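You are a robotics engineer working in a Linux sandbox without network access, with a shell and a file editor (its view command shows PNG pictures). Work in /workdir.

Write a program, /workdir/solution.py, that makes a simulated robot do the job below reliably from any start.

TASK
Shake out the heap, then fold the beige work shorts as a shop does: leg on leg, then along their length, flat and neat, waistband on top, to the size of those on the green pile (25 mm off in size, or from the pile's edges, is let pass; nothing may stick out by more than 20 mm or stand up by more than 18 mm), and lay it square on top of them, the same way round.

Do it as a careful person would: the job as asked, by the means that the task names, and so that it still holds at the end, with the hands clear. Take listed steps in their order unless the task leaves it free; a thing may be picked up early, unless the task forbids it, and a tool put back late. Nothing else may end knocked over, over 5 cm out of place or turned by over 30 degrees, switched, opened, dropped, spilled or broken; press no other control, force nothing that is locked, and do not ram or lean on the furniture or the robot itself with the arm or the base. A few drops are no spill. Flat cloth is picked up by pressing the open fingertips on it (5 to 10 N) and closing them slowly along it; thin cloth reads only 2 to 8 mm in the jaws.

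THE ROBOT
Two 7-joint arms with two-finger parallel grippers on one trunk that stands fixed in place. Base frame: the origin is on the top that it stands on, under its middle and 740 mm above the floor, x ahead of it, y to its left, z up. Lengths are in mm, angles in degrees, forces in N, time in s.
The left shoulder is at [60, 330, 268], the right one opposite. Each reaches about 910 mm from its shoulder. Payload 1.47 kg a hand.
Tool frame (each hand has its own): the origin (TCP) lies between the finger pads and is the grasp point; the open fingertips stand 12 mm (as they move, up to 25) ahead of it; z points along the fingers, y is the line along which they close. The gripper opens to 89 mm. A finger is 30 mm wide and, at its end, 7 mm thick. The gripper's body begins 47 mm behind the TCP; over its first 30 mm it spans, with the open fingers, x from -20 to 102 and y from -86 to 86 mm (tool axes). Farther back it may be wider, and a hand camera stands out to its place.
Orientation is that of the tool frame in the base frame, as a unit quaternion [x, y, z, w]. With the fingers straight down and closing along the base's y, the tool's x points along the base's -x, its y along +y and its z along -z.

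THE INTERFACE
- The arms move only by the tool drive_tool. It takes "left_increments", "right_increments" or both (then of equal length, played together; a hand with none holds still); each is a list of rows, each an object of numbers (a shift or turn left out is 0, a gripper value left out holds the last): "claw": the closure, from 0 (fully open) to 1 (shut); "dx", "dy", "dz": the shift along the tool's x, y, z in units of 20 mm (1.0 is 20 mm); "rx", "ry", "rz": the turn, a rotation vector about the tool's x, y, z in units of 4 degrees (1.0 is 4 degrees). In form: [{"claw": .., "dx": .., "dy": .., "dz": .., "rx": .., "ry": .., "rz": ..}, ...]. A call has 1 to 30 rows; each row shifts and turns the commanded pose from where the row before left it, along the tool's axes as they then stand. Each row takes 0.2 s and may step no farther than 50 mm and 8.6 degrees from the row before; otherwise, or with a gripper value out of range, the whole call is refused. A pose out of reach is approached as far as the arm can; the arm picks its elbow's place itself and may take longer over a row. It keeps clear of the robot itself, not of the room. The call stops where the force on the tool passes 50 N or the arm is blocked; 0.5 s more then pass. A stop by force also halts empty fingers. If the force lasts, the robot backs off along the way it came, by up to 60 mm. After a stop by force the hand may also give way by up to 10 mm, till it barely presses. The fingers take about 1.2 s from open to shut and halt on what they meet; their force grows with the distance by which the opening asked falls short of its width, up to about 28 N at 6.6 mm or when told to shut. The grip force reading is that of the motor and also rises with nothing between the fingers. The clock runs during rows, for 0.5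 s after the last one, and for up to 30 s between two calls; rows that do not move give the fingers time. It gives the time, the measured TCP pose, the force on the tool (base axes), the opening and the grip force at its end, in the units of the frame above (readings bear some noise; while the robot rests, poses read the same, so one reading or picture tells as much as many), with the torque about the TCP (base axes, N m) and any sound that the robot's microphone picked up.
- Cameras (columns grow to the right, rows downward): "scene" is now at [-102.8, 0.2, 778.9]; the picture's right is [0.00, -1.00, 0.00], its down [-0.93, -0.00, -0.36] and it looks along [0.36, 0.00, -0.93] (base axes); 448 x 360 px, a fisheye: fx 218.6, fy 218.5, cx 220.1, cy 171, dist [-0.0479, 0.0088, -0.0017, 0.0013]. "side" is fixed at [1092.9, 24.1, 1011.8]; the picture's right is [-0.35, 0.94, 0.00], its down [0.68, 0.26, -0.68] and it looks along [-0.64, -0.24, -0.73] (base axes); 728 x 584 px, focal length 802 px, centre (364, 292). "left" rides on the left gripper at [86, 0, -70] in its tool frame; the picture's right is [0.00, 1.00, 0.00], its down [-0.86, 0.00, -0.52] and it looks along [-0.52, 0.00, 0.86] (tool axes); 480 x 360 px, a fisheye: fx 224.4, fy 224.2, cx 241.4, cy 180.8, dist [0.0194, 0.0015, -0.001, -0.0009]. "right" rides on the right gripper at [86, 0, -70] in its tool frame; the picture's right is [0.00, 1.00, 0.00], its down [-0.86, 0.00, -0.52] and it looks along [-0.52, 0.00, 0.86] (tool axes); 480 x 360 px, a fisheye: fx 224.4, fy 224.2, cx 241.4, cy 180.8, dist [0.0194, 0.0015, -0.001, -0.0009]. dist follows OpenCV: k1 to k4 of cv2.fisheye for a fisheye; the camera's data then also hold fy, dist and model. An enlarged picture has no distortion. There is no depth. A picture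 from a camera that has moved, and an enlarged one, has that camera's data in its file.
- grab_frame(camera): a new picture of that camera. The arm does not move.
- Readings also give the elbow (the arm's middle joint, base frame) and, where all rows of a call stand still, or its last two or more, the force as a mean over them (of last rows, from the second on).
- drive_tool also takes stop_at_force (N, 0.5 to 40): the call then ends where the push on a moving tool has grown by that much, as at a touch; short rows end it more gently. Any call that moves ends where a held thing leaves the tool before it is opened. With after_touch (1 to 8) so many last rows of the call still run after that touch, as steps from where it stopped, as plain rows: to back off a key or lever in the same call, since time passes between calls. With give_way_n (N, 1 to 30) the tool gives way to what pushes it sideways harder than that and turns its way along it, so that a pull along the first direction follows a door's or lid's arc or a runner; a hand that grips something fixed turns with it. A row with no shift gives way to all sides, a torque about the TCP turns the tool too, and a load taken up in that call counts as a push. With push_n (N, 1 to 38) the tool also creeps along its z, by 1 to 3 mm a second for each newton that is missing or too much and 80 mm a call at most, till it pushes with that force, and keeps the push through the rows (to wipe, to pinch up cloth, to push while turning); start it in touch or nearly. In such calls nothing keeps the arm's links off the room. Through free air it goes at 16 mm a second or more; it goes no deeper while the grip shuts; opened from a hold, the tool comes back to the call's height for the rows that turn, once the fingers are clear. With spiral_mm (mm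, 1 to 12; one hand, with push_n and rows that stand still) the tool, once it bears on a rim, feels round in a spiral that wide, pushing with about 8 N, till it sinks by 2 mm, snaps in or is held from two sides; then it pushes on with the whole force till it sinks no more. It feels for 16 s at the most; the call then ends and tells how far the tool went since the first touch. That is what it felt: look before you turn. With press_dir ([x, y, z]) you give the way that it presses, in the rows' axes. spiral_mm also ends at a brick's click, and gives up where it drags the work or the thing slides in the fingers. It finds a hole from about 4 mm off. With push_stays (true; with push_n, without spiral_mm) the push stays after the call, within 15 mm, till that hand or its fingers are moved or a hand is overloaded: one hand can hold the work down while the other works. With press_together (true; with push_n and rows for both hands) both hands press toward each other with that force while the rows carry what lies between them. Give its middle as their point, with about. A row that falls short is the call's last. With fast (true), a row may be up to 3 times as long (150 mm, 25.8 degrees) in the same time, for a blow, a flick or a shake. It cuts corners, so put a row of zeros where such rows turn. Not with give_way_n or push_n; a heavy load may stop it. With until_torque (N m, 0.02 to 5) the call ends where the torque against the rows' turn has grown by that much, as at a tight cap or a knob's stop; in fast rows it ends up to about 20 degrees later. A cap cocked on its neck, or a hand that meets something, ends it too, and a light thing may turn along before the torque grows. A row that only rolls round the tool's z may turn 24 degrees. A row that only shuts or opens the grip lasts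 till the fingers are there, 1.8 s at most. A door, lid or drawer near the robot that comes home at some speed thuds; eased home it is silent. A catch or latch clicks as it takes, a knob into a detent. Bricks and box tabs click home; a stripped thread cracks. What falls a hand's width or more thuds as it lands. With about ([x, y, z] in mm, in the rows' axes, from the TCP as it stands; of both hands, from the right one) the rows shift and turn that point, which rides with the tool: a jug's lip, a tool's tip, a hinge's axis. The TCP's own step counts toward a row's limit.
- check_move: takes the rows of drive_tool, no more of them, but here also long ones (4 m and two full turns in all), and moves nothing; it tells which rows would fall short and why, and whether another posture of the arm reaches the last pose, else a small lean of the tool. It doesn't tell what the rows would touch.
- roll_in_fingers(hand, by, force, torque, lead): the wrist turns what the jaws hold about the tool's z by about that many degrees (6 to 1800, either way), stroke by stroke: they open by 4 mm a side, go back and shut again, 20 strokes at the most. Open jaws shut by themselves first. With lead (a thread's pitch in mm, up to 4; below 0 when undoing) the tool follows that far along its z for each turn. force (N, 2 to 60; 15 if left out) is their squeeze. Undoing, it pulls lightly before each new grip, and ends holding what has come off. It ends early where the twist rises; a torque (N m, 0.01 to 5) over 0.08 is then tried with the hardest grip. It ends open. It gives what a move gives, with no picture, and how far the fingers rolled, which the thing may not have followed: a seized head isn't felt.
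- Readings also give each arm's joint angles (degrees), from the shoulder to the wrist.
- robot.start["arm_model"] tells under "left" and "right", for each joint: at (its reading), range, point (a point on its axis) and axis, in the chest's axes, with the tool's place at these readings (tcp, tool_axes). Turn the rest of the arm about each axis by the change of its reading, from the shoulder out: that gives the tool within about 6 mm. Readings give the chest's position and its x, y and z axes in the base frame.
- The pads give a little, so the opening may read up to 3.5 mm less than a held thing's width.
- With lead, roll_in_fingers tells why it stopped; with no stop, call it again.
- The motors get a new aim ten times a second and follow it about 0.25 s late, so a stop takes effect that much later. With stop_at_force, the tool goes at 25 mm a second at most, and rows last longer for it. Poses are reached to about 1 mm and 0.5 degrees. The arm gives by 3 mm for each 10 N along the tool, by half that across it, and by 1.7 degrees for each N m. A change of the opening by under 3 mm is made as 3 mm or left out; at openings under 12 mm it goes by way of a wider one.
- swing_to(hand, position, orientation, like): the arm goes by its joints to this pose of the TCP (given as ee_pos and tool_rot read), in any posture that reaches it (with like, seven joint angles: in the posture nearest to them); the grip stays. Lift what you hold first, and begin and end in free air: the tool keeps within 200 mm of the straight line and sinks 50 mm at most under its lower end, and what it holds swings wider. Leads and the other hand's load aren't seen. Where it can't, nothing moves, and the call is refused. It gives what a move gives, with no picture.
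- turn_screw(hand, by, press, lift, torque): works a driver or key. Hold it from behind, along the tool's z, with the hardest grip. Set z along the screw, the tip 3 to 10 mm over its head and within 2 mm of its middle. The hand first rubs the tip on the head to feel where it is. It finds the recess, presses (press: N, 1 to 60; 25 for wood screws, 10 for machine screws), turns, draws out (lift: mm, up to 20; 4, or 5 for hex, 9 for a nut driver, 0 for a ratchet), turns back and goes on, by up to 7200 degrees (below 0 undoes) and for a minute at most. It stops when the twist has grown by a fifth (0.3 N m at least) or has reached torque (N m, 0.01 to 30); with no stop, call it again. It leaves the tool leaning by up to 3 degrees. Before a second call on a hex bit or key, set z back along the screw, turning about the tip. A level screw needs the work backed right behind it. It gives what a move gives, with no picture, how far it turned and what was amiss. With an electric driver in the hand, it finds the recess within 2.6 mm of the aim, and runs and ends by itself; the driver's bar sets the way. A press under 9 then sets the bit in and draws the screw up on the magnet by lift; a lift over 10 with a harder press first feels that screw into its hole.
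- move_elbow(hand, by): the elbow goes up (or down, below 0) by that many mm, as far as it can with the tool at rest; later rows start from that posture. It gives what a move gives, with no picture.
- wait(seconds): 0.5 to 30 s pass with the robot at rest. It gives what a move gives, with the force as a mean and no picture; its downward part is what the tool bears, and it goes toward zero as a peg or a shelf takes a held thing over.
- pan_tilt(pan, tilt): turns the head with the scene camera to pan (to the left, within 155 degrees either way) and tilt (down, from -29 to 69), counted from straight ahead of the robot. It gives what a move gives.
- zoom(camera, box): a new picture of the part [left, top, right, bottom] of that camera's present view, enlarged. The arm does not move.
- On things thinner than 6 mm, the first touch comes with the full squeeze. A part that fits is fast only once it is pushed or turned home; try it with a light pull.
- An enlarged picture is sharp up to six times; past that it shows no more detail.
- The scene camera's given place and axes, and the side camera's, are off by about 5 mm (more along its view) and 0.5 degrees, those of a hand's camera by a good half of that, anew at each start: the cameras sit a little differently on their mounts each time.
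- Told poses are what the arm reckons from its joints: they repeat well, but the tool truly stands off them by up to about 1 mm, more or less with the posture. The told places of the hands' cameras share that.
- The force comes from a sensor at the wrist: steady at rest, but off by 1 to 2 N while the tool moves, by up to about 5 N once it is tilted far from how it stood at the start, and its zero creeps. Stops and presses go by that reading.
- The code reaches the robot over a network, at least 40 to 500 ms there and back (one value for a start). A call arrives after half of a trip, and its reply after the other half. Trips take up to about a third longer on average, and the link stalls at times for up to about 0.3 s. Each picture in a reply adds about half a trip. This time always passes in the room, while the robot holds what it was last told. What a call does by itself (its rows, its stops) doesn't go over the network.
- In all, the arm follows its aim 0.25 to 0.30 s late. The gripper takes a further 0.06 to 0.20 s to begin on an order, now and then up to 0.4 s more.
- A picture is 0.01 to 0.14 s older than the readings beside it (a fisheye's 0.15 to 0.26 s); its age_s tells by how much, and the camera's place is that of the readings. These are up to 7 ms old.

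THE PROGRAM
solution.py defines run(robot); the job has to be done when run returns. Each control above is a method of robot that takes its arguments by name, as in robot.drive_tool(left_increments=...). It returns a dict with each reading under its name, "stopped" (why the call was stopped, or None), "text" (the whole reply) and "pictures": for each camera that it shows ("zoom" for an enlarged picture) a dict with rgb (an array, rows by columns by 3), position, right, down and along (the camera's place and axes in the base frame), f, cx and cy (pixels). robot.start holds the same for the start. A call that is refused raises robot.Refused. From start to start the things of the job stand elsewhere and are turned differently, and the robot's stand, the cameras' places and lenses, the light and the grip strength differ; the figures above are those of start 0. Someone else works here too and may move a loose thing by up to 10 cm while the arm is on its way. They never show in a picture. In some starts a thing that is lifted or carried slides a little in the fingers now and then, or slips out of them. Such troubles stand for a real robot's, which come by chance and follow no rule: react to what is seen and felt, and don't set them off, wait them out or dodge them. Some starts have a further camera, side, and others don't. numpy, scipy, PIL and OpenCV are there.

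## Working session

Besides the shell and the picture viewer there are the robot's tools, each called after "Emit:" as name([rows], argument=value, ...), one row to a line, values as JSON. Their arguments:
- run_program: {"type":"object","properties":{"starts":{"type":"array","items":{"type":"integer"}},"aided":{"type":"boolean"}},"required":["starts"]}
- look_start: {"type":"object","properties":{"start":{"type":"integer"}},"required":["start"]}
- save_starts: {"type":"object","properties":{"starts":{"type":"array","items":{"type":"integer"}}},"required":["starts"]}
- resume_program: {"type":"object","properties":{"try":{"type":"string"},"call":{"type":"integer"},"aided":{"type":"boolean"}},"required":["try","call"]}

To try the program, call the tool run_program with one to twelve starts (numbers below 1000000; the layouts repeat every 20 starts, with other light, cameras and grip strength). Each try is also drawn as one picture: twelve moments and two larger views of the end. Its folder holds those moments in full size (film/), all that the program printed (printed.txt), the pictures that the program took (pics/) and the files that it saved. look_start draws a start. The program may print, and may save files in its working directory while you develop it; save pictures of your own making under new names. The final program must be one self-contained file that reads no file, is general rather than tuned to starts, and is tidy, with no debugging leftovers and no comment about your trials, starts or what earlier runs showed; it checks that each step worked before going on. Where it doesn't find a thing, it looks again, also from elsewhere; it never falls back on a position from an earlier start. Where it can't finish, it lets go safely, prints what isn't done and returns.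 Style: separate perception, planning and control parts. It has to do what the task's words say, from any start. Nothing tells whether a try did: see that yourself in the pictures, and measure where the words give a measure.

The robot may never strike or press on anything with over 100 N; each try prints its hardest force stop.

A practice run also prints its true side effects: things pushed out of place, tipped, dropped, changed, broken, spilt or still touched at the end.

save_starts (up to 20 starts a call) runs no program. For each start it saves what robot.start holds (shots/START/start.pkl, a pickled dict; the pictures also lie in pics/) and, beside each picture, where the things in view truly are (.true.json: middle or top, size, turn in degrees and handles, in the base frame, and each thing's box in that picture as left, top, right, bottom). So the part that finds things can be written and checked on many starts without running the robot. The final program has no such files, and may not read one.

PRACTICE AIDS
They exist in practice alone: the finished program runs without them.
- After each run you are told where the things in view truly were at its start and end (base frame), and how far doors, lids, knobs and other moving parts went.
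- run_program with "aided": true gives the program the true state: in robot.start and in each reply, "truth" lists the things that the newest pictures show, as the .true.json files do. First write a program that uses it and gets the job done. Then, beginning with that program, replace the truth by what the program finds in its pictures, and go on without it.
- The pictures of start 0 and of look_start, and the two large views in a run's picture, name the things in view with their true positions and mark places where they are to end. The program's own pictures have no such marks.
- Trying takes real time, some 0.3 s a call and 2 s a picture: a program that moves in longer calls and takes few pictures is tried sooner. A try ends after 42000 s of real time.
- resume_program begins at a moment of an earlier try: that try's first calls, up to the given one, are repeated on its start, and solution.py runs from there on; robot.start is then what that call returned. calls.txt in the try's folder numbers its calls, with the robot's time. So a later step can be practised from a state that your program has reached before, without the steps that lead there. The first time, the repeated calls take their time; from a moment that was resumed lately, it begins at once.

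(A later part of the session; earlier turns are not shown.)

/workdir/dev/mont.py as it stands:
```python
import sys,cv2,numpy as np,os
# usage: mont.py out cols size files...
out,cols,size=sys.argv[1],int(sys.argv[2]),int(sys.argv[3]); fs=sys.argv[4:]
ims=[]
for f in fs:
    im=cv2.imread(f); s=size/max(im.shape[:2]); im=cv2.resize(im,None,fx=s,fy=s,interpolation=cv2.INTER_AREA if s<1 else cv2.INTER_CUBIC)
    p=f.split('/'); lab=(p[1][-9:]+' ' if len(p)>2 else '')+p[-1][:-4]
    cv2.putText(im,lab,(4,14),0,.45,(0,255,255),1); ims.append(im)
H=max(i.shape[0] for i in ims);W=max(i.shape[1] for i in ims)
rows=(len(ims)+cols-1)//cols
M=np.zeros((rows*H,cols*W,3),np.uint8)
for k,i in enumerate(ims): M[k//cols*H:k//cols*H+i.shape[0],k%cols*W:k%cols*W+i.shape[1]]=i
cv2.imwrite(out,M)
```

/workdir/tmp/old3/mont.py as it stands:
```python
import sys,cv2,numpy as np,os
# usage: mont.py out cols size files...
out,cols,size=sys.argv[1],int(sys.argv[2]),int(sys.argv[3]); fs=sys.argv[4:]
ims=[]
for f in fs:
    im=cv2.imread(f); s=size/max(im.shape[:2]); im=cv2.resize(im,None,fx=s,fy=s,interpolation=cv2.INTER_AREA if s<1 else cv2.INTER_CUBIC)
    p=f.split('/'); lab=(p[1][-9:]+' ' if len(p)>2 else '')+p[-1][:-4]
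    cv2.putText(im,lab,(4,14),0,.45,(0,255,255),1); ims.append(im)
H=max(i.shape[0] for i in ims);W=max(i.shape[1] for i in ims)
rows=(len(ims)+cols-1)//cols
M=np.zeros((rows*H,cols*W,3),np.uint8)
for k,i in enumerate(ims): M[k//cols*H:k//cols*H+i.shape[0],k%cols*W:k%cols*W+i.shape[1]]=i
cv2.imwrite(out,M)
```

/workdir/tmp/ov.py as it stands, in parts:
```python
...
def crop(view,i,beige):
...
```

```bash
cd /workdir; cat dev/d_job.py
```

```text
# ---------------------------------------------------------------- planning

PARK = {'left': pose((330, 470), 400, 0), 'right': pose((250, -335), 850, 0, (70, 0))}
LOOKOUTS = [(445, -100), (445, 100), (480, -200), (450, 220)]
SIDE = {'left': 1, 'right': -1}
TOUCH_Z, HOVER_Z, PAT_Z = 40., 180., PILE_TOP + 29
Bite = namedtuple('Bite', 'opening inset sweep tilt thickness', defaults=(0., 0., 1.))
NIP, SCOOP, PLEAT, TUFT = Bite(32., 11.), Bite(32., 10., 10., 5.), Bite(36., 24.), Bite(36., 48.)
SECOND_BITES = {NIP: SCOOP, SCOOP: PLEAT, PLEAT: TUFT}
FOLD_GRIP, FOLD_DEPTH = 226., 34.        # second fold: how far from the waist the edges are gripped, and how deep
SHORT, ONWARD = 3., 6.                   # first fold: how far the hands end from the mirrored places of their grips
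VEER, LAID_AT, MIDDLE = 13., 228., 124.  # on the pile: how far left the hands begin, and where their middle ends
TENSION = 6.                             # N, in the stretched waistband
TURNS = {'facing': (0, 90, 180, 30), 'averted': (180, 250, 0, 150)}
LAYING_OUT, DRAGGING = ((.3, 500), (.65, 260), (1, 45)), ((.35, 620), (.7, 480), (1, 300), (1, 45))


def natural_yaw(hand, xy):
    return bearing(np.asarray(xy) - BASE[hand])


def viewpoint(place, z=490):
    """Where a hand's camera has this place in the middle of its picture."""
    return pose(np.asarray(place) - [110, 0], z, 0, (15, 0))


class Grip:
    """A hand's pinch of a spot on the outline, with the jaws closing along the way into the cloth."""

    def __init__(self, hand, spot, bite=NIP, facing=None, level=0.):
        self.hand, self.spot, self.bite, self.level = hand, spot, bite, level
        natural = natural_yaw(hand, spot.tip)
        self.yaw = near_angle(near_angle(bearing(self.inward) + 90, natural if facing is None else facing, 180), natural)

    @property
    def inward(self):
        return self.spot.inward

    @property
    def xy(self):
        return self.spot.tip + self.bite.inset * self.inward

    def above(self, z):
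        lean = self.bite.tilt * self.inward
        return reach(self.hand, self.xy - (z - 28) * np.radians(lean), z + self.level, self.yaw, lean)

    def approach(self):
        """From where the hand looks at the spot, clear of the other arm's shoulder, down to the cloth."""
        away = self.xy - BASE[other(self.hand)]
        aside = unit(away) * max(0, 250 - np.linalg.norm(away))
        return [self.above(HOVER_Z) + np.r_[aside, 0, 0, 0, 0], self.above(85), self.above(TOUCH_Z)]


class EndGrip(Grip):
    """A grip on what is taken for an end of the waistband. The hand's camera is facing along the band, or averted from it."""

    def __init__(self, hand, corner, facing=None, bite=NIP):
        super().__init__(hand, corner, bite, facing)
        self.camera = 'facing' if heading(self.yaw) @ corner.band > 0 else 'averted'
        self.trails = 0

    def turn(self):
        """How the hand is turned for the next trail. At first the band comes to lie on the robot's side."""
        return TURNS[self.camera][self.trails % len(TURNS[self.camera])]


class BrimGrip(Grip):
    """A grip along the free edge of a corner that barely shows from under a fold."""

    def __init__(self, hand, corner):
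        self.edge = corner.free_edges[0]
        super().__init__(hand, corner)

    @property
    def inward(self):
        return self.edge

    def drawing_path(self):
        outward = unit((self.spot.inward @ self.edge) * self.edge - self.spot.inward)
        return [reach(self.hand, self.xy + out * outward, z, self.yaw) for out, z in ((15, 45), (60, TOUCH_Z))]


def fetching_path(grip, heap):
    """Drags a corner out of the heap to where the other hand gets at it well."""
    goal = np.array([300, -20 + 50 * SIDE[grip.hand]])
    yaw = grip.yaw + near_angle(bearing(heap - goal) - bearing(grip.inward), 0)
    return [grip.above(80), reach(grip.hand, goal - 30 * unit(goal - grip.xy), 80, yaw), reach(grip.hand, goal, TOUCH_Z, yaw)]


def trail_path(grip, start, edge, pile):
    """Up till the shorts hang from this hand, and down along the table, so that they trail out behind it."""
    hand, far, left = grip.hand, min(edge - 120, 520), pile.frame.origin[1]
    turn, stations = (grip.turn(), LAYING_OUT) if isinstance(grip, EndGrip) else (90, DRAGGING)
    first, last = np.array({'left': ((far, -270), (290, min(left - 60, 210))),
                            'right': ((far, left - 100), (380, -320 if turn else -345))}[hand])
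    high = np.array([420, -80])
    yaw = near_angle(bearing(last - first) + 90 * SIDE[hand], natural_yaw(hand, high)) + turn * SIDE[hand]
    return [reach(hand, (start[:2] + high) / 2, max(400, start[2]), start[3]),
            reach(hand, high, 720, yaw, (25, -25 * SIDE[hand])), reach(hand, first, 700, yaw),
            *[reach(hand, first + share * (last - first), z, yaw) for share, z in stations]]


def far_end_merit(corner, holder, scene, trails):
    """How much a corner of the trailed shorts looks like the far end of the waistband that is held at this place."""
    offset, stitches = corner.tip - holder, min(corner.stitches, 30)
    distance, doubt = np.linalg.norm(offset), {1: 0, 2: 6}.get(trails, 12) if offset @ scene.near_side(holder) > 20 else 12
    astray = 2 * max(0, 190 - distance) + max(0, distance - 350) / 4
    return stitches / 2 + min(distance - 250, 60) / 10 - max(0, corner.angle - 108) / 3 - astray - doubt


class Spread:
    """Waypoints (ahead, height) of both hands with these grips on the waistband.

    The shorts are drawn in over the table's far edge, so high that a sagging waistband is not turned under by it."""

    def __init__(self, edge, pile, grips):
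        self.yaws = {grip.hand: SIDE[grip.hand] * {'facing': -110, 'averted': 70}[grip.camera] for grip in grips}
        self.middle = min(-15, pile.frame.origin[1] - 305)
        waist_x = max(edge - 475, 60 + np.sqrt(max(0, 210 ** 2 - (158 + self.middle) ** 2)))
        self.hang = [(420, 560)]
        self.shake = [(490, 500), (410, 570)] * 2 + self.hang
        self.draw = [(edge + 60, 520), (edge + 50, 135), (waist_x + 35, 110), (waist_x + 12, 80), (waist_x, 42)]
        self.preview = self.ways(self.hang + self.shake[:1] + self.draw + [(waist_x + 10, 110)], WAIST - 20)

    def ways(self, points, span):
        return {hand: [reach(hand, (x, self.middle + side * span / 2), z, self.yaws[hand]) for x, z in points]
                for hand, side in SIDE.items()}


def turning_path(grip, frame, gap):
    """Over the frame's middle line, as a page is turned; the cloth below the hand begins `gap` off that line."""
    along, across = frame.local(grip.xy)
    turn = near_angle(-2 * (bearing(grip.inward) - frame.angle - 90), 0)
    width = -across - gap
    stations = [(-.55, .58), (0, .9), (0, .88), (.55, .52), (.85, .2), (1, 0)]
    path = []
    for i, (out, up) in enumerate(stations, 1):
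        place = frame.place(along + ONWARD * i / 6, out * width + (-gap if i < 3 else gap - SHORT))
        path.append(reach(grip.hand, place, TOUCH_Z + up * (width - 15), grip.yaw + turn * i / 6))
    return path


def cross_fold_grips(lay, halved):
    """Grips on both edges of the halved shorts; the left one reaches round the edges of both legs."""
    edges = {hand: lay.frame.edge_spot(halved.rim, FOLD_GRIP, side) for hand, side in SIDE.items()}
    lower_leg = lay.frame.edge_spot(lay.scene.rim, FOLD_GRIP, 1)
    opening = np.clip((lower_leg.tip - edges['left'].tip) @ lower_leg.inward, 0, 25) + FOLD_DEPTH + 7
    both_legs = Bite(opening, inset=opening / 2 - 7, sweep=opening / 2 - 2, tilt=10., thickness=3.3)
    return [Grip('right', edges['right'], SCOOP), Grip('left', edges['left'], both_legs)]


def carrying_lean(hand, pile):
    """The hands lean apart while they carry the halved shorts."""
    return {'left': -25, 'right': 6}[hand] * pile.frame.axes[1]


def lifting_path(grip, frame, pile):
    place = frame.place(FOLD_GRIP + 10, frame.local(grip.xy)[1] - grip.bite.sweep * SIDE[grip.hand])
    return [reach(grip.hand, place, z, frame.angle, carrying_lean(grip.hand, pile) * share) for z, share in ((100, .5), (355, 1))]


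def laying_path(hand, pile, span):
    """The hanging legs touch the pile first and are drawn onto it; the waist's part comes down on top of them."""
    stations = [(38, 1, 350), (38, 1, 276), (58, 1, 231), (LAID_AT - 34, .1, 100), (LAID_AT, 0, 72)]
    return [reach(hand, pile.frame.place(along, MIDDLE + VEER * share + SIDE[hand] * span / 2), z, pile.frame.angle,
                  carrying_lean(hand, pile)) for along, share, z in stations]


def patting_places(packet):
    """Rows over the top layer, to and fro, from the waistband to the fold, so that slack is worked out into the fold."""
    near, right, far, _ = packet.extent
    places = []
    for i, along in enumerate([near + 25, near + 75, *(far - np.array([150, 115, 88, 62, 36, 10]))]):
        row = np.linspace(right + 18, packet.top_edge(along) - 14, min(4 + i // 2, 6))
        places += [packet.frame.place(along, across) for across in row[::(-1) ** i]]
    return places


def patting_path(places, yaw):
    """Straight down and up with the left fingertips. Repeated waypoints let the arm catch up, so that it drags nothing."""
    return [reach('left', xy, PAT_Z + z, yaw) for xy in places for z in (48, 48, 0, 0, 0, 48, 48)]


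# ---------------------------------------------------------------- the job

MOST_MISFIT, MOST_RISE = 25., 18.
PATIENCE = 1700.  # seconds after which no new attempt to lay the shorts flat is begun


class Job:
    def __init__(self, robot):
        self.robot, self.arms = robot, Arms(robot)
        self.pile = self.edge = None
        self.hold = None        # where the shorts were last held as they were laid down
        self.ends = {}          # where the hands have just left ends of the waistband
        self.tried = []         # places that were no good since the shorts last moved
        self.spreads = 0        # how often they have been spread since they were last trailed
        self.drawn_out = False  # whether a corner has been drawn out since then
        self.over_edge = False  # whether they would slide off the table if they were let go
        self.folded = False

    @property
    def clock(self):
        return self.arms.state['clock']

    @property
    def anchor(self):
        """The older of the grips that hold an end of the waistband."""
        return next((grip for grip in self.arms.holding.values() if isinstance(grip, EndGrip)), None)

    # Looking

    def park(self, hand):
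        if hand not in self.arms.holding and np.linalg.norm(self.arms.pose(hand) - PARK[hand]) > 10:
            self.arms.begin(hand, [PARK[hand]])

    def picture(self, hand):
        return self.robot.grab_frame(camera=hand)['pictures'][hand]

    def enlarge(self, hand, box):
        return self.robot.zoom(camera=hand, box=box)['pictures']['zoom']

    def look(self, hand, places, kind):
        """Looks down on these places in turn, till what is sought is in sight. Gives it and the wide picture."""
        self.park(other(hand))
        for place in places:
            self.arms.begin(hand, [viewpoint(place)])
            self.arms.jaws({hand: 80})
            wide = self.picture(hand)
            try:
                return kind([wide] + [self.enlarge(hand, box) for box in tiles(wide, kind([wide]).points)]), wide
            except Setback as setback:
                missing = setback
        raise missing

    def survey(self):
        hand = 'left' if 'right' in self.arms.holding else 'right'
        held = [self.arms.tip(holder) for holder in self.arms.holding]
        scene, wide = self.look(hand, LOOKOUTS, partial(Scene, hands=held))
        self.edge = self.edge or scene.edge
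        scene.corners = [corner for corner in scene.corners if corner.tip[0] < self.edge - 5
                         and all(np.linalg.norm(corner.tip - xy) > 150 for xy in held)]
        for corner in scene.corners:
            corner.examine(self.enlarge(hand, box_round(wide, corner.tip + 30 * corner.inward, 65)))
        note(self, scene, 'survey')
        return scene

    def find_pile(self, green):
        places = ([green.mean(0)] if len(green) else []) + [(450, 450), (450, 200)]
        self.pile, _ = self.look('left', places, Pile)
        log('pile', self.pile.frame.origin, self.pile.frame.angle, self.pile.extent)

    def look_at_packet(self, aside=0):
        packet, _ = self.look('left', [self.pile.points.mean(0) - [0, aside], *LOOKOUTS], partial(Packet, self.pile))
        note(self, packet, 'packet')
        log('errors near right far left strayed', packet.errors, packet.misfit)
        return packet

    def confirm(self, grip):
        """Looks at the spot from straight above, and moves the grip to where the spot is now."""
        wide, spot = self.picture(grip.hand), grip.spot
        scene = Scene([wide, self.enlarge(grip.hand, box_round(wide, spot.tip, 70))], 10 + grip.level, near=spot.tip)
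        alike = [corner.tip for corner in scene.corners if isinstance(spot, Corner) and corner.inward @ spot.inward > .7]
        for places, most in ((alike, 25), (scene.rim, 20)):
            place = min(places, key=lambda xy: np.linalg.norm(xy - spot.tip), default=np.inf)
            if np.linalg.norm(place - spot.tip) < most:
                log('confirm', grip.hand, spot.tip, place - spot.tip, most)
                spot.tip = place
                return
        raise Setback('the shorts are not where they were')

    # Taking hold and letting go

    def take(self, grips, later):
        """Takes these grips, in postures that suit the waypoints that follow; a pinch that gets too little is tried again."""
        arms, ways = self.arms, {grip.hand: grip.approach() + later[grip.hand] for grip in grips}
        if len(grips) == 2:
            arms.begin_both(ways)
        else:
            self.park(other(grips[0].hand))
            arms.begin(grips[0].hand, ways[grips[0].hand])
        empty = grips
        for last in (False, False, True):
            arms.jaws({grip.hand: 70 for grip in grips})
            for grip in empty:
                self.confirm(grip)
            arms.pinch(grips)
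            empty = [grip for grip in grips if grip.hand not in arms.holding]
            grips = [grip for grip in grips if grip in empty or not last and arms.read(grip.hand, 'width') < grip.bite.thickness]
            if not grips:
                return
            log('MISS', [(grip.hand, grip.bite, arms.read(grip.hand, 'width')) for grip in grips])
            arms.release([grip.hand for grip in grips])
            for grip in grips:
                grip.bite = SECOND_BITES.get(grip.bite, grip.bite._replace(inset=grip.bite.inset + 5))
            arms.move({grip.hand: grip.approach()[:1] for grip in grips})
        raise Miss('the cloth does not come up between the fingers')

    def let_go(self, hands=HANDS, z=SWING_Z):
        self.arms.release(hands)
        self.arms.rise(hands, z)
< truncated lines 304-338 >
...  self.over_edge = False
        arms.make_room(hand, ways[1:], 25)
        arms.move({hand: ways[1:2]})
        trouble(self, 'hang', hand)  # debug
        arms.move({hand: [ways[1] - [0, 0, 70, 0, 0, 0], ways[1]] * 2}, step=100, fast=True)
        arms.move({hand: ways[2:3]})
        arms.call('wait', seconds=.5)
        arms.move({hand: ways[3:]}, room=10)
        if not isinstance(grip, EndGrip):
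            self.let_go([hand])

    def take_and_trail(self, grip):
        self.take([grip], {grip.hand: trail_path(grip, grip.above(TOUCH_Z), self.edge, self.pile)})
        self.trail(grip)

    def is_fresh(self, xy):
        """Whether these places are off the pile and have not been tried."""
        return np.all([self.pile.beyond(xy) > 15] + [np.linalg.norm(xy - place, axis=-1) > 45 for place in self.tried], 0)

    def ease(self, grip):
        """How well a hand gets at its grip, with the other hand parked. Fingers that lean out of the cloth pinch badly."""
        parked = self.arms.chains[other(grip.hand)].best_posture([PARK[other(grip.hand)]])[0]
        room, lean = self.arms.foresee(grip.hand, grip.approach(), parked)[1], grip.above(TOUCH_Z)[4:]
        return min(room, 35) - np.linalg.norm(lean) - 6 * max(0, -lean @ grip.inward)

    def easiest(self, kind, spot):
        """This kind of grip with the hand that gets at the spot better, or None if neither does."""
        eases = {grip: self.ease(grip) for grip in (kind(hand, spot) for hand in HANDS[::1 if spot.tip[1] > -80 else -1])}
        log('eases', spot.tip, [(grip.hand, round(grip.yaw), round(ease)) for grip, ease in eases.items()])
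        return max(eases, key=eases.get) if max(eases.values()) > 0 else None

    def likely_ends(self, scene):
        """Gives, the likeliest first, the corners not yet tried that may be ends of the waistband."""
        corners = sorted(scene.corners, key=Corner.merit, reverse=True)
        just_left = [scene.corner_at(place) for place in self.ends.values()]
        for corner in just_left + [corner for corner in corners if self.hold is None or corner.is_likely()]:
            if self.is_fresh(corner.tip):
                self.tried.append(corner.tip)
                yield corner

    def take_from_heap(self, scene):
        """Takes a likely end of the waistband, with the camera facing along the band, or fetches it for the hand of that side."""
        for corner in self.likely_ends(scene):
            own, helper = EndGrip(corner.hand(), corner, bearing(corner.band)), Grip(other(corner.hand()), corner)
            log('first', own.hand, own.xy, own.yaw, bearing(corner.inward), 'ease', self.ease(own), self.ease(helper))
            if self.ease(own) > 15:
                return self.take_and_trail(own)
            if self.ease(helper) > -10:
                return self.fetch(helper, scene)
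        self.hang_by_far_tip(scene)

    def take_one_end(self, scene):
        for corner in self.likely_ends(scene):
            if grip := self.easiest(EndGrip, corner):
                return self.take_and_trail(grip)
        self.hang_by_far_tip(scene)

    def fetch(self, grip, scene):
        ways = {grip.hand: fetching_path(grip, scene.points.mean(0))}
        self.take([grip], ways)
        self.arms.move(ways, step=30)
        self.tried, self.ends = [], {grip.hand: self.arms.tip(grip.hand)}
        self.let_go([grip.hand])

    def hang_by_far_tip(self, scene):
        """Trails the shorts by the place farthest from the last hold. From a hem, an end of the waistband hangs low."""
        distances = np.linalg.norm(scene.rim - (BASE['right'] if self.hold is None else self.hold), axis=1)
        for _ in range(8):
            tip = Corner(scene.rim, np.argmax(distances * self.is_fresh(scene.rim) * (scene.rim[:, 0] < self.edge - 40)))
            self.tried.append(tip.tip)
            log('far tip')
            if grip := self.easiest(partial(Grip, bite=PLEAT), tip):
                return self.take_and_trail(grip)
        self.tried = []
        self.pull_out(scene, (350, 0), 0)

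    def pull_out(self, scene, near, level):
        """Takes the shorts by a tuft well inside their outline, and trails them over the table."""
        hand = 'left' if scene.points[:, 1].mean() > 0 else 'right'
        log('pull_out', hand)
        self.take_and_trail(Grip(hand, scene.thick_spot(near), TUFT, level=level))

    def take_other_end(self, scene):
        """Takes the waistband's far end and spreads the shorts. If it is hidden, they are trailed again another way round."""
        anchor, holder = self.anchor, self.arms.tip(self.anchor.hand)
        merit = partial(far_end_merit, holder=holder, scene=scene, trails=anchor.trails)
        corner = max((corner for corner in scene.corners if self.is_fresh(corner.tip)), key=merit, default=None)
        log('far ends', np.array([merit(corner) for corner in scene.corners]))
        if corner is None or merit(corner) < -3:
            mistaken = any(corner.is_sure() and np.linalg.norm(corner.tip - holder) > WAIST + 40 for corner in scene.corners)
            if not mistaken and anchor.trails < len(TURNS[anchor.camera]):
                return self.trail(anchor)
            self.let_go([anchor.hand])
            return self.take_one_end(scene)
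        if len(corner.free_edges) == 1 and not self.drawn_out:
            return self.draw_out(BrimGrip(other(anchor.hand), corner))
        self.tried.append(corner.tip)
        corner.band = unit(holder - corner.tip)
        log('second', corner.tip, np.linalg.norm(corner.tip - holder))
        self.take_and_spread([anchor, EndGrip(other(anchor.hand), corner, bearing(-corner.band), SCOOP)])

    def draw_out(self, grip):
        self.drawn_out, ways = True, {grip.hand: grip.drawing_path()}
        log('draw_out', grip.xy)
        self.take([grip], ways)
        self.arms.move(ways, step=20)
        self.let_go([grip.hand])

    def take_and_spread(self, grips):
        """Spreads the shorts by these two grips. If they turn out not to be the waistband's ends, one of them trails on."""
        spread, new = Spread(self.edge, self.pile, grips), [grip for grip in grips if grip.hand not in self.arms.holding]
        self.take(new, {grip.hand: [grip.above(200), *spread.preview[grip.hand]] for grip in new})
        convincing = grips[1].spot.is_likely()
        if WAIST - (80 if convincing else 50) < self.lift_and_stretch(spread) < WAIST + 20:
            return self.shake_and_lay(spread)
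        kept, dropped = grips[::-1] if convincing and grips[0].trails > 1 else grips
        self.arms.move(spread.ways(spread.hang, np.clip(self.arms.span() - 60, 190, 300)))
        self.let_go([dropped.hand])
        self.trail(kept)

    def lift_and_stretch(self, spread):
        """Lifts the shorts with both hands and feels how much cloth there is between them."""
        arms = self.arms
        arms.move({hand: [reach(hand, arms.tip(hand), 200, arms.pose(hand)[3])] for hand in HANDS})
        arms.move(spread.ways(spread.hang, np.clip(arms.span() - 10, 190, 320)))
        for hand in HANDS:
            arms.make_room(hand, spread.preview[hand], 15)
        span = self.stretch(heading(90), TENSION, WAIST + 35)
        log('span', span - 3)
        return span

    def shake_and_lay(self, spread):
        arms, span = self.arms, self.arms.span() - 6
        self.spreads += 1
        for grip in arms.holding.values():
            grip.trails = 0
        arms.move(spread.ways(spread.hang, span - 7))
        trouble(self, 'spread')  # debug
        arms.move(spread.ways(spread.shake, span - 7), step=120, fast=True)
        self.over_edge = True
        arms.move(spread.ways(spread.draw, span), step=35)
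        self.over_edge = False
        self.ends = {hand: arms.tip(hand) for hand in HANDS}
        self.tried, self.hold = [], np.mean(list(self.ends.values()), 0)
        self.let_go()

    def shake_out(self):
        """One step toward shorts that lie flat. Gives their lay once they do."""
        scene = self.survey()
        if self.pile is None:
            self.find_pile(GRID[largest(scene.colours['green'])])
        if self.anchor:
            return self.take_other_end(scene)
        if np.mean(self.pile.beyond(scene.points) < 0) > .25:
            return self.pull_out(self.look_at_packet(), self.pile.frame.place(0, 150), PILE_TOP + 15)
        if len(self.ends) == 2:
            lay = Lay(scene, self.ends)
            if lay.is_flat(leeway=np.interp(self.clock, (.4 * PATIENCE, .8 * PATIENCE), (1, 2))):
                return lay
            if not lay.is_wide():
                self.ends = {}
            if lay.shows_waist() and self.spreads < 2:
                return self.take_and_spread([EndGrip(hand, lay.corners[hand], 90) for hand in HANDS[::-1]])
        return self.take_from_heap(scene) if self.hold is None else self.take_one_end(scene)

    # Folding

    def fold_leg_on_leg(self, lay):
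        """Turns the right half over onto the left one. Gives the halved shorts as they then lie."""
        frame = lay.frame
        along = min(420, frame.local(np.array([self.edge - 30, frame.origin[1] - 270]))[0])
        grips = [Grip('right', frame.edge_spot(lay.scene.rim, along, -1)), EndGrip('left', lay.corners['right'])]
        ways = {grip.hand: turning_path(grip, frame, {'left': 0, 'right': 25}[grip.hand]) for grip in grips}
        log('F1')
        self.arms.stretched = {'right'}
        self.take(grips, ways)
        self.ends = {}
        trouble(self, 'F1', ways=ways)  # debug
        self.arms.move(ways, step=30)
        self.let_go()
        self.find_pile(self.pile.points)
        halved, _ = self.look('right', [frame.place(210, 150), *LOOKOUTS], partial(Scene, level=18))
        note(self, halved, 'half')
        if lay.halving_error(halved) > 38:
            raise Setback('the legs do not lie on each other')
        return halved

    def fold_onto_pile(self, lay, halved):
        """Lifts the halved shorts by both ends of the second fold and draws the two hanging parts onto the pile."""
        arms, pile, grips = self.arms, self.pile, cross_fold_grips(lay, halved)
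        lift = {grip.hand: lifting_path(grip, lay.frame, pile) for grip in grips}
        log('F2', [grip.spot.tip for grip in grips])
        arms.stretched = {'right'}
        self.take(grips, {hand: lift[hand] + laying_path(hand, pile, 200) for hand in HANDS})
        arms.move(lift, step=30)
        span = self.stretch(lay.frame.axes[1], 2.5, arms.span() + 200) - 4
        log('span', span)
        ways = {hand: laying_path(hand, pile, span) for hand in HANDS}
        arms.move({hand: way[:1] for hand, way in ways.items()}, step=30)
        trouble(self, 'F2')  # debug
        arms.move({hand: way[1:] for hand, way in ways.items()}, step=25)
        self.let_go(z=220)

    # Flattening

    def pat(self, places, turn):
        arms, yaw = self.arms, self.pile.frame.angle + turn
        ends = patting_path([places[0], places[-1]], yaw)
        arms.begin('left', [ends[0] + [0, 0, 90, 0, 0, 0], *ends])
        arms.jaws({'left': 0})
        for first in range(0, len(places), 4):
            try:
                arms.move({'left': patting_path(places[first:first + 4], yaw)}, step=49)
            except Setback:
                log('HARD PAT')
                arms.rise(['left'])
        arms.rise(['left'], 220)

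    def measure_relief(self, packet):
        near, right, far, left = packet.extent
        bounds = np.array([packet.frame.place(along, across) for along in (near, far) for across in (right, left - 25)])
        views = [viewpoint(packet.frame.place(*place), 340) for place in ((210, 55), (210, 195), (100, 125))]
        self.arms.begin('left', views)
        self.arms.jaws({'left': 80})
        pictures = []
        for view in views:
            self.arms.move({'left': [view]})
            pictures.append(self.enlarge('left', box_over(self.picture('left'), bounds, PILE_TOP + 35)))
        keep_stereo(self, packet, pictures)  # debug
        return Relief(packet, pictures)

    def pat_flat(self, packet):
        """Pats the whole top, then the humps that are left. Gives how far the highest one still stands up."""
        places = patting_places(packet)
        for turn in (90, 0, 90, 45):
            self.pat(places, turn)
            relief = self.measure_relief(packet)
            if relief.rise.max() < 11:
                break
            places = relief.humps(8)
        return relief.rise.max()

    def checked_packet(self, most):
        """Looks at the shorts on the pile, and once more from elsewhere before it finds them badly laid."""
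        for aside in (0, 90):
            packet = self.look_at_packet(aside)
            if packet.misfit <= most:
                return packet
        raise Flaw(f'the folded shorts are {packet.misfit:.0f} mm off the edges or the size of the pile')

    def finish(self):
        rise = self.pat_flat(self.checked_packet(MOST_MISFIT + 2))
        misfit = self.checked_packet(MOST_MISFIT).misfit
        if rise > MOST_RISE:
            raise Flaw(f'the folded shorts stand up by {rise:.0f} mm')
        print(f'The shorts lie folded on the pile, {misfit:.0f} mm off its edges or size at most, and stand up by {rise:.0f} mm.')

    def advance(self):
        """Does the next step. True once the job is done."""
        if self.folded:
            self.finish()
            return True
        if lay := self.shake_out():
            self.fold_onto_pile(lay, self.fold_leg_on_leg(lay))
            self.folded = True
        return False

    def work(self, steps=80):
        """Gives what went wrong last, or None once the job is done."""
        failure, setbacks = 'the shorts do not come to lie flat', 0
        for _ in range(steps):
            if self.clock > PATIENCE and not self.folded or setbacks > 8:
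                break
            try:
                if setbacks:
                    self.recover(keep=setbacks < 3)
                if self.advance():
                    return None
                setbacks = 0
            except Flaw as flaw:
                log('FLAW', flaw)
                self.folded = False
                if self.clock > .75 * PATIENCE:
                    return str(flaw)
            except Setback as setback:
                log('SETBACK', setback)
                failure, setbacks = str(setback), setbacks + 1
                if setbacks > 1:
                    self.ends.pop('left', None)
                elif not isinstance(setback, Miss):
                    self.tried = self.tried[:-1]
        return failure

    def clear_away(self):
        for step in (self.recover, partial(self.recover, keep=False), *(partial(self.park, hand) for hand in HANDS)):
            with suppress(Setback):
                step()


def run(robot):
    job = Job(robot)
    failure = job.work()
    job.clear_away()
    if failure:
        print(f'Not done: the shorts do not lie neatly folded on the pile; {failure}.')
```

```bash
cd /workdir; ls runs/057_start164/film runs/057_start164/pics | head -150; python3 dev/v.py 2 0.8 runs/057_start164/view04.png runs/057_start164/view05.png; grep -n "" runs/057_start164/calls.txt | sed -n '100,175p' | cut -c1-150
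```

```text
runs/057_start164/film:
00_0s.png
01_18s.png
02_47s.png
03_65s.png
04_87s.png
05_116s.png
06_136s.png
07_175s.png
08_212s.png
09_249s.png
10_313s.png
11_359s.png

runs/057_start164/pics:
000_left.json
000_left.png
000_right.json
000_right.png
000_scene.json
000_scene.png
000_side.json
000_side.png
005_right.json
005_right.png
006_zoom.json
006_zoom.png
007_zoom.json
007_zoom.png
008_zoom.json
008_zoom.png
009_zoom.json
009_zoom.png
010_zoom.json
010_zoom.png
012_zoom.json
012_zoom.png
013_zoom.json
013_zoom.png
014_zoom.json
014_zoom.png
015_zoom.json
015_zoom.png
016_zoom.json
016_zoom.png
021_left.json
021_left.png
022_zoom.json
022_zoom.png
027_right.json
027_right.png
028_zoom.json
028_zoom.png
049_left.json
049_left.png
050_zoom.json
050_zoom.png
051_zoom.json
051_zoom.png
052_zoom.json
052_zoom.png
053_zoom.json
053_zoom.png
054_zoom.json
054_zoom.png
055_zoom.json
055_zoom.png
059_left.json
059_left.png
060_zoom.json
060_zoom.png
087_right.json
087_right.png
088_zoom.json
088_zoom.png
089_zoom.json
089_zoom.png
090_zoom.json
090_zoom.png
091_zoom.json
091_zoom.png
092_zoom.json
092_zoom.png
093_zoom.json
093_zoom.png
094_zoom.json
094_zoom.png
095_zoom.json
095_zoom.png
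096_zoom.json
096_zoom.png
102_right.json
102_right.png
103_zoom.json
103_zoom.png
104_left.json
104_left.png
105_zoom.json
105_zoom.png
120_left.json
120_left.png
121_zoom.json
121_zoom.png
126_right.json
126_right.png
127_zoom.json
127_zoom.png
128_zoom.json
128_zoom.png
133_right.json
133_right.png
134_zoom.json
134_zoom.png
135_left.json
135_left.png
136_zoom.json
136_zoom.png
156_left.json
156_left.png
157_zoom.json
157_zoom.png
158_zoom.json
158_zoom.png
161_left.json
161_left.png
162_zoom.json
162_zoom.png
164_zoom.json
164_zoom.png
168_right.json
168_right.png
169_zoom.json
169_zoom.png
170_zoom.json
170_zoom.png
171_zoom.json
171_zoom.png
172_zoom.json
172_zoom.png
173_zoom.json
173_zoom.png
174_zoom.json
174_zoom.png
175_zoom.json
175_zoom.png
177_zoom.json
177_zoom.png
178_zoom.json
178_zoom.png
182_left.json
100:100 172.8 s swing_to
101:101 175.1 s drive_tool
102:102 175.2 s grab_frame
103:103 176.8 s zoom
104:104 177.0 s zoom
105:105 182.1 s swing_to
106:106 184.1 s swing_to
107:107 185.1 s drive_tool
108:108 185.3 s grab_frame
109:109 185.5 s zoom
110:110 187.2 s grab_frame
111:111 187.3 s zoom
112:112 190.4 s drive_tool
113:113 192.1 s drive_tool
114:114 200.1 s drive_tool
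115:115 201.0 s drive_tool
116:116 202.4 s drive_tool
117:117 203.7 s drive_tool
118:118 206.8 s drive_tool
119:119 208.7 s drive_tool
120:120 211.8 s drive_tool
121:121 215.9 s drive_tool
122:122 217.3 s drive_tool
123:123 218.9 s drive_tool
124:124 221.2 s drive_tool
125:125 224.0 s swing_to
126:126 226.9 s swing_to
127:127 229.4 s drive_tool
128:128 229.5 s grab_frame
129:129 231.1 s zoom
130:130 231.3 s zoom
131:131 234.2 s swing_to
132:132 235.1 s drive_tool
133:133 235.2 s grab_frame
134:134 236.8 s zoom
135:135 237.0 s zoom
136:136 240.0 s swing_to
137:137 242.4 s swing_to
138:138 244.8 s drive_tool
139:139 245.0 s grab_frame
140:140 246.6 s zoom
141:141 246.9 s zoom
142:142 248.6 s zoom
143:143 248.8 s zoom
144:144 249.0 s zoom
145:145 249.2 s zoom
146:146 249.4 s zoom
147:147 249.7 s zoom
148:148 249.9 s zoom
149:149 252.3 s swing_to
150:150 253.6 s swing_to
151:151 254.5 s drive_tool
152:152 254.6 s grab_frame
153:153 256.2 s zoom
154:154 256.4 s zoom
155:155 261.2 s swing_to
156:156 262.7 s drive_tool
157:157 262.8 s grab_frame
158:158 263.0 s zoom
159:159 266.0 s drive_tool
160:160 267.5 s drive_tool
161:161 274.2 s drive_tool
162:162 275.6 s drive_tool
163:163 278.3 s drive_tool
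164:164 284.6 s drive_tool
165:165 287.0 s drive_tool
166:166 289.5 s drive_tool
167:167 290.6 s wait
168:168 295.9 s drive_tool
169:169 298.7 s drive_tool
170:170 300.4 s drive_tool
171:171 302.0 s drive_tool
172:172 303.8 s swing_to
173:173 306.2 s swing_to
174:174 307.9 s drive_tool
175:175 308.0 s grab_frame
```

View /workdir/tmp/m.png

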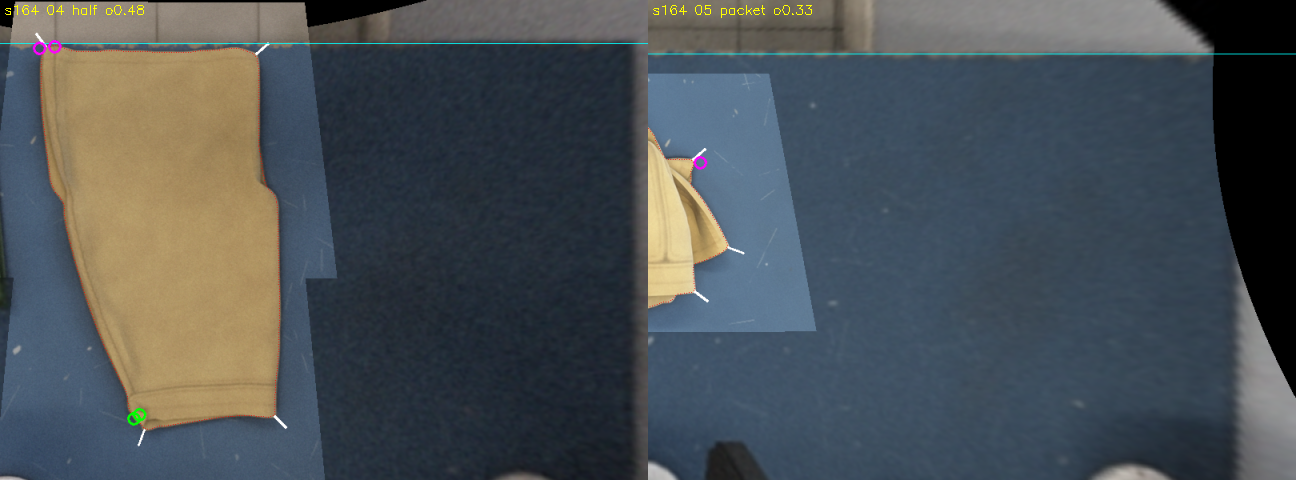

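```bash
cd /workdir; python3 dev/mont.py tmp/m.png 3 560 runs/057_start164/film/07_175s.png runs/057_start164/film/08_212s.png runs/057_start164/film/09_249s.png runs/057_start164/pics/156_left.png runs/057_start164/pics/157_zoom.png runs/057_start164/pics/158_zoom.png
```

```text
(no output)
```

View /workdir/tmp/m.png

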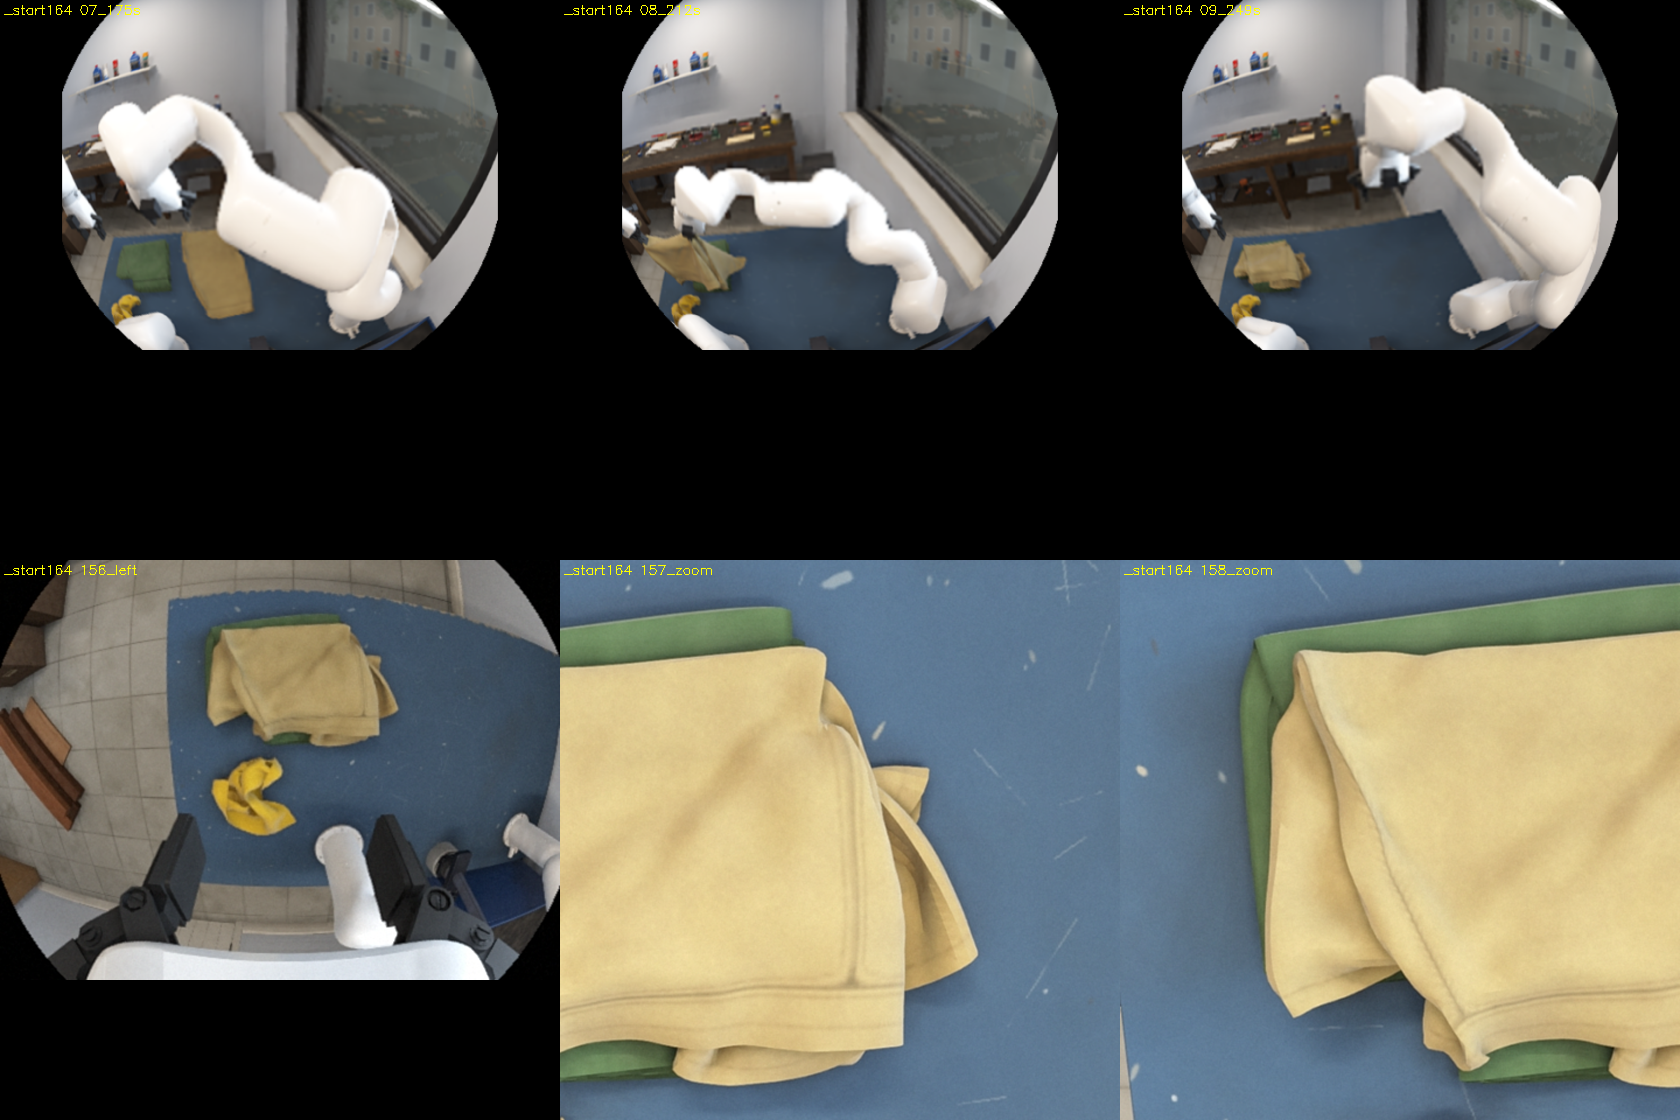

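```bash
cd /workdir; cat dev/z_debug.py | head -90; sed -n 300,340p dev/d_job.py; python3 - <<'E'
from PIL import Image
im=Image.open('runs/057_start164/film/08_212s.png'); print(im.size)
w,h=im.size
im.crop((int(w*.08),int(h*.4),int(w*.45),h)).resize((900,int(900*.6*h/(.37*w))),Image.LANCZOS).save('tmp/m.png')
E
```

```text
import time, pickle, os
T0=time.time(); LOG=open('log.txt','w'); np.set_printoptions(precision=1,suppress=True,linewidth=250)
START=int(os.getcwd().split('start')[-1]) if 'start' in os.getcwd() else 0
BUDGET=[650]
def log(*a): print(*a,file=LOG,flush=True)
class Out(BaseException): pass
_call=Arms.call
def call(self,name,**k):
    try: st=_call(self,name,**k)
    except Refusal as e: log('REFUSED',name,k.get('hand'),np.round(k.get('position',0)),np.round(k.get('like',0)),e); raise
    log('t=%.1f r=%.0f %s'%(self.state['clock'],time.time()-T0,name[:5]),*['%s%s F%s w%.1f g%.0f m%.0f'%(h[0].upper(),np.round(self.pose(h)).astype(int).tolist(),self.read(h,'contact_force'),self.read(h,'width'),self.read(h,'grasp_force'),self.chains[h].room(self.read(h,'joint angles'))) for h in HANDS],(st or '')[:100],'|',*[self.read(h,'joint angles').round().astype(int).tolist() for h in HANDS],'gap %.0f'%gap(*[self.chains[h].body(self.read(h,'joint angles')) for h in HANDS]))
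    return st
Arms.call=call
def truth(rep,name='beige'):
    t=[t for t in rep.get('truth',[]) or [] if name in t['name']]
    return max(t,key=lambda k:k['centre'][2]) if t else None
LAST={}
def _enlarge(self,hand,box):
    rep=self.robot.zoom(camera=hand,box=box)
    for n in ('beige','green'):
        if truth(rep,n): LAST[n]=truth(rep,n)
    return rep['pictures']['zoom']
Job.enlarge=_enlarge
def brief(t):
    if t: log('   own',np.array(t['own_corners']).astype(int).tolist(),'neck',t['neck'],'open',t['lies_open'],'top',t['top_z'],'corners',np.array(t['corners']).astype(int).tolist())
    return t
NS=[0]
def keep(view,info=None):
    NS[0]+=1; cv2.imwrite('view%02d.png'%NS[0],np.clip(view,0,255).astype(np.uint8)[::-1,::-1,::-1]); pickle.dump(info,open('view%02d.pkl'%NS[0],'wb'))
def note(job,sc,tag):
    t=LAST.pop('beige',None); p=job.pile
    keep(sc.view,dict(t=t,V=tag,edge=job.edge,green=LAST.get('green'),pile=p and p.rim,frame=p and (p.frame.origin,p.frame.angle),corners=[dict(c.__dict__) for c in sc.corners]))
    def lab(c):
        if not t: return ''
        d=np.linalg.norm(np.array(t['own_corners'])[:,:2]-c.tip,axis=1); return 'hhAB'[d.argmin()] if d.min()<26 else '-'
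    log('VIEW',NS[0],tag,'t=%.0f'%job.arms.state['clock'],*(['%s%s w%.0f a%.0f'%(lab(c),c.tip.round().astype(int),c.stitches,c.angle) for c in sc.corners] if tag=='survey' else [])); brief(t)
    if tag=='survey' and job.arms.state['clock']>BUDGET[0]: raise Out()
def peek(job,box=None):
    brief(truth(job.robot.zoom(camera='scene',box=box) if box else job.robot.grab_frame(camera='left')))
_run=run
def run(robot):
    if 'arm_model' not in robot.start: robot.start['arm_model']=pickle.load(open('/workdir/shots/3/start.pkl','rb'))['arm_model']
    vary()
    try: _run(robot)
    except Out: log('OUT OF BUDGET')
NST=[0]
def keep_stereo(job,packet,pictures):
    NST[0]+=1; t=LAST.get('beige'); log('STEREO',NST[0],'t=%.0f'%job.arms.state['clock'],'top',t and t['top_z'])
    pickle.dump((pictures,packet.frame.origin,packet.frame.angle,t,packet.rim),open('stereo_%d.pkl'%NST[0],'wb'))

    def let_go(self, hands=HANDS, z=SWING_Z):
        self.arms.release(hands)
        self.arms.rise(hands, z)
        self.arms.stretched = set()

    def stretch(self, direction, force, most):
        """Moves the left hand away from the right one till the cloth between them is taut. Gives their distance."""
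        goal = self.arms.pose('left') + np.r_[(most - self.arms.span()) * direction, 0, 0, 0, 0]
        self.arms.move({'left': [goal]}, step=10, stop_at_force=force)
        return self.arms.span()

    def recover(self, keep=True):
        """After a setback one hand at most keeps its hold; if it has lifted the shorts, it draws them out on the table."""
        arms = self.arms
        with suppress(Setback):
            arms.check_hold()
        lifted = [grip for hand, grip in arms.holding.items() if self.over_edge or not arms.below([hand], 100)]
        trailed = [self.anchor] if self.anchor and self.anchor.trails else []
        kept = (trailed + sorted(lifted, key=lambda grip: grip is not self.anchor))[:keep or self.over_edge]
        if busy := {*arms.holding, *arms.below(HANDS, HOVER_Z + 40)} - {grip.hand for grip in kept}:
            self.let_go(sorted(busy))
        arms.stretched = set()
        if kept and kept[0] in lifted:
            self.trail(kept[0])

    # Shaking out

    def trail(self, grip):
        """Lifts and shakes the shorts with one hand and lays them down behind it. It holds on to an end of the waistband."""
        arms, hand = self.arms, grip.hand
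        ways = trail_path(grip, arms.pose(hand), self.edge, self.pile)
        self.tried, self.ends, self.hold, self.spreads, self.drawn_out = [ways[-1][:2]], {}, ways[-1][:2], 0, False
        log('trail', hand, *([grip.camera, grip.turn()] if isinstance(grip, EndGrip) else []))
        if isinstance(grip, EndGrip):
            grip.trails += 1
        self.park(other(hand))
        arms.move({hand: ways[:1]}, room=-np.inf if self.over_edge else 2)
        self.over_edge = False
        arms.make_room(hand, ways[1:], 25)
        arms.move({hand: ways[1:2]})
(640, 400)
```

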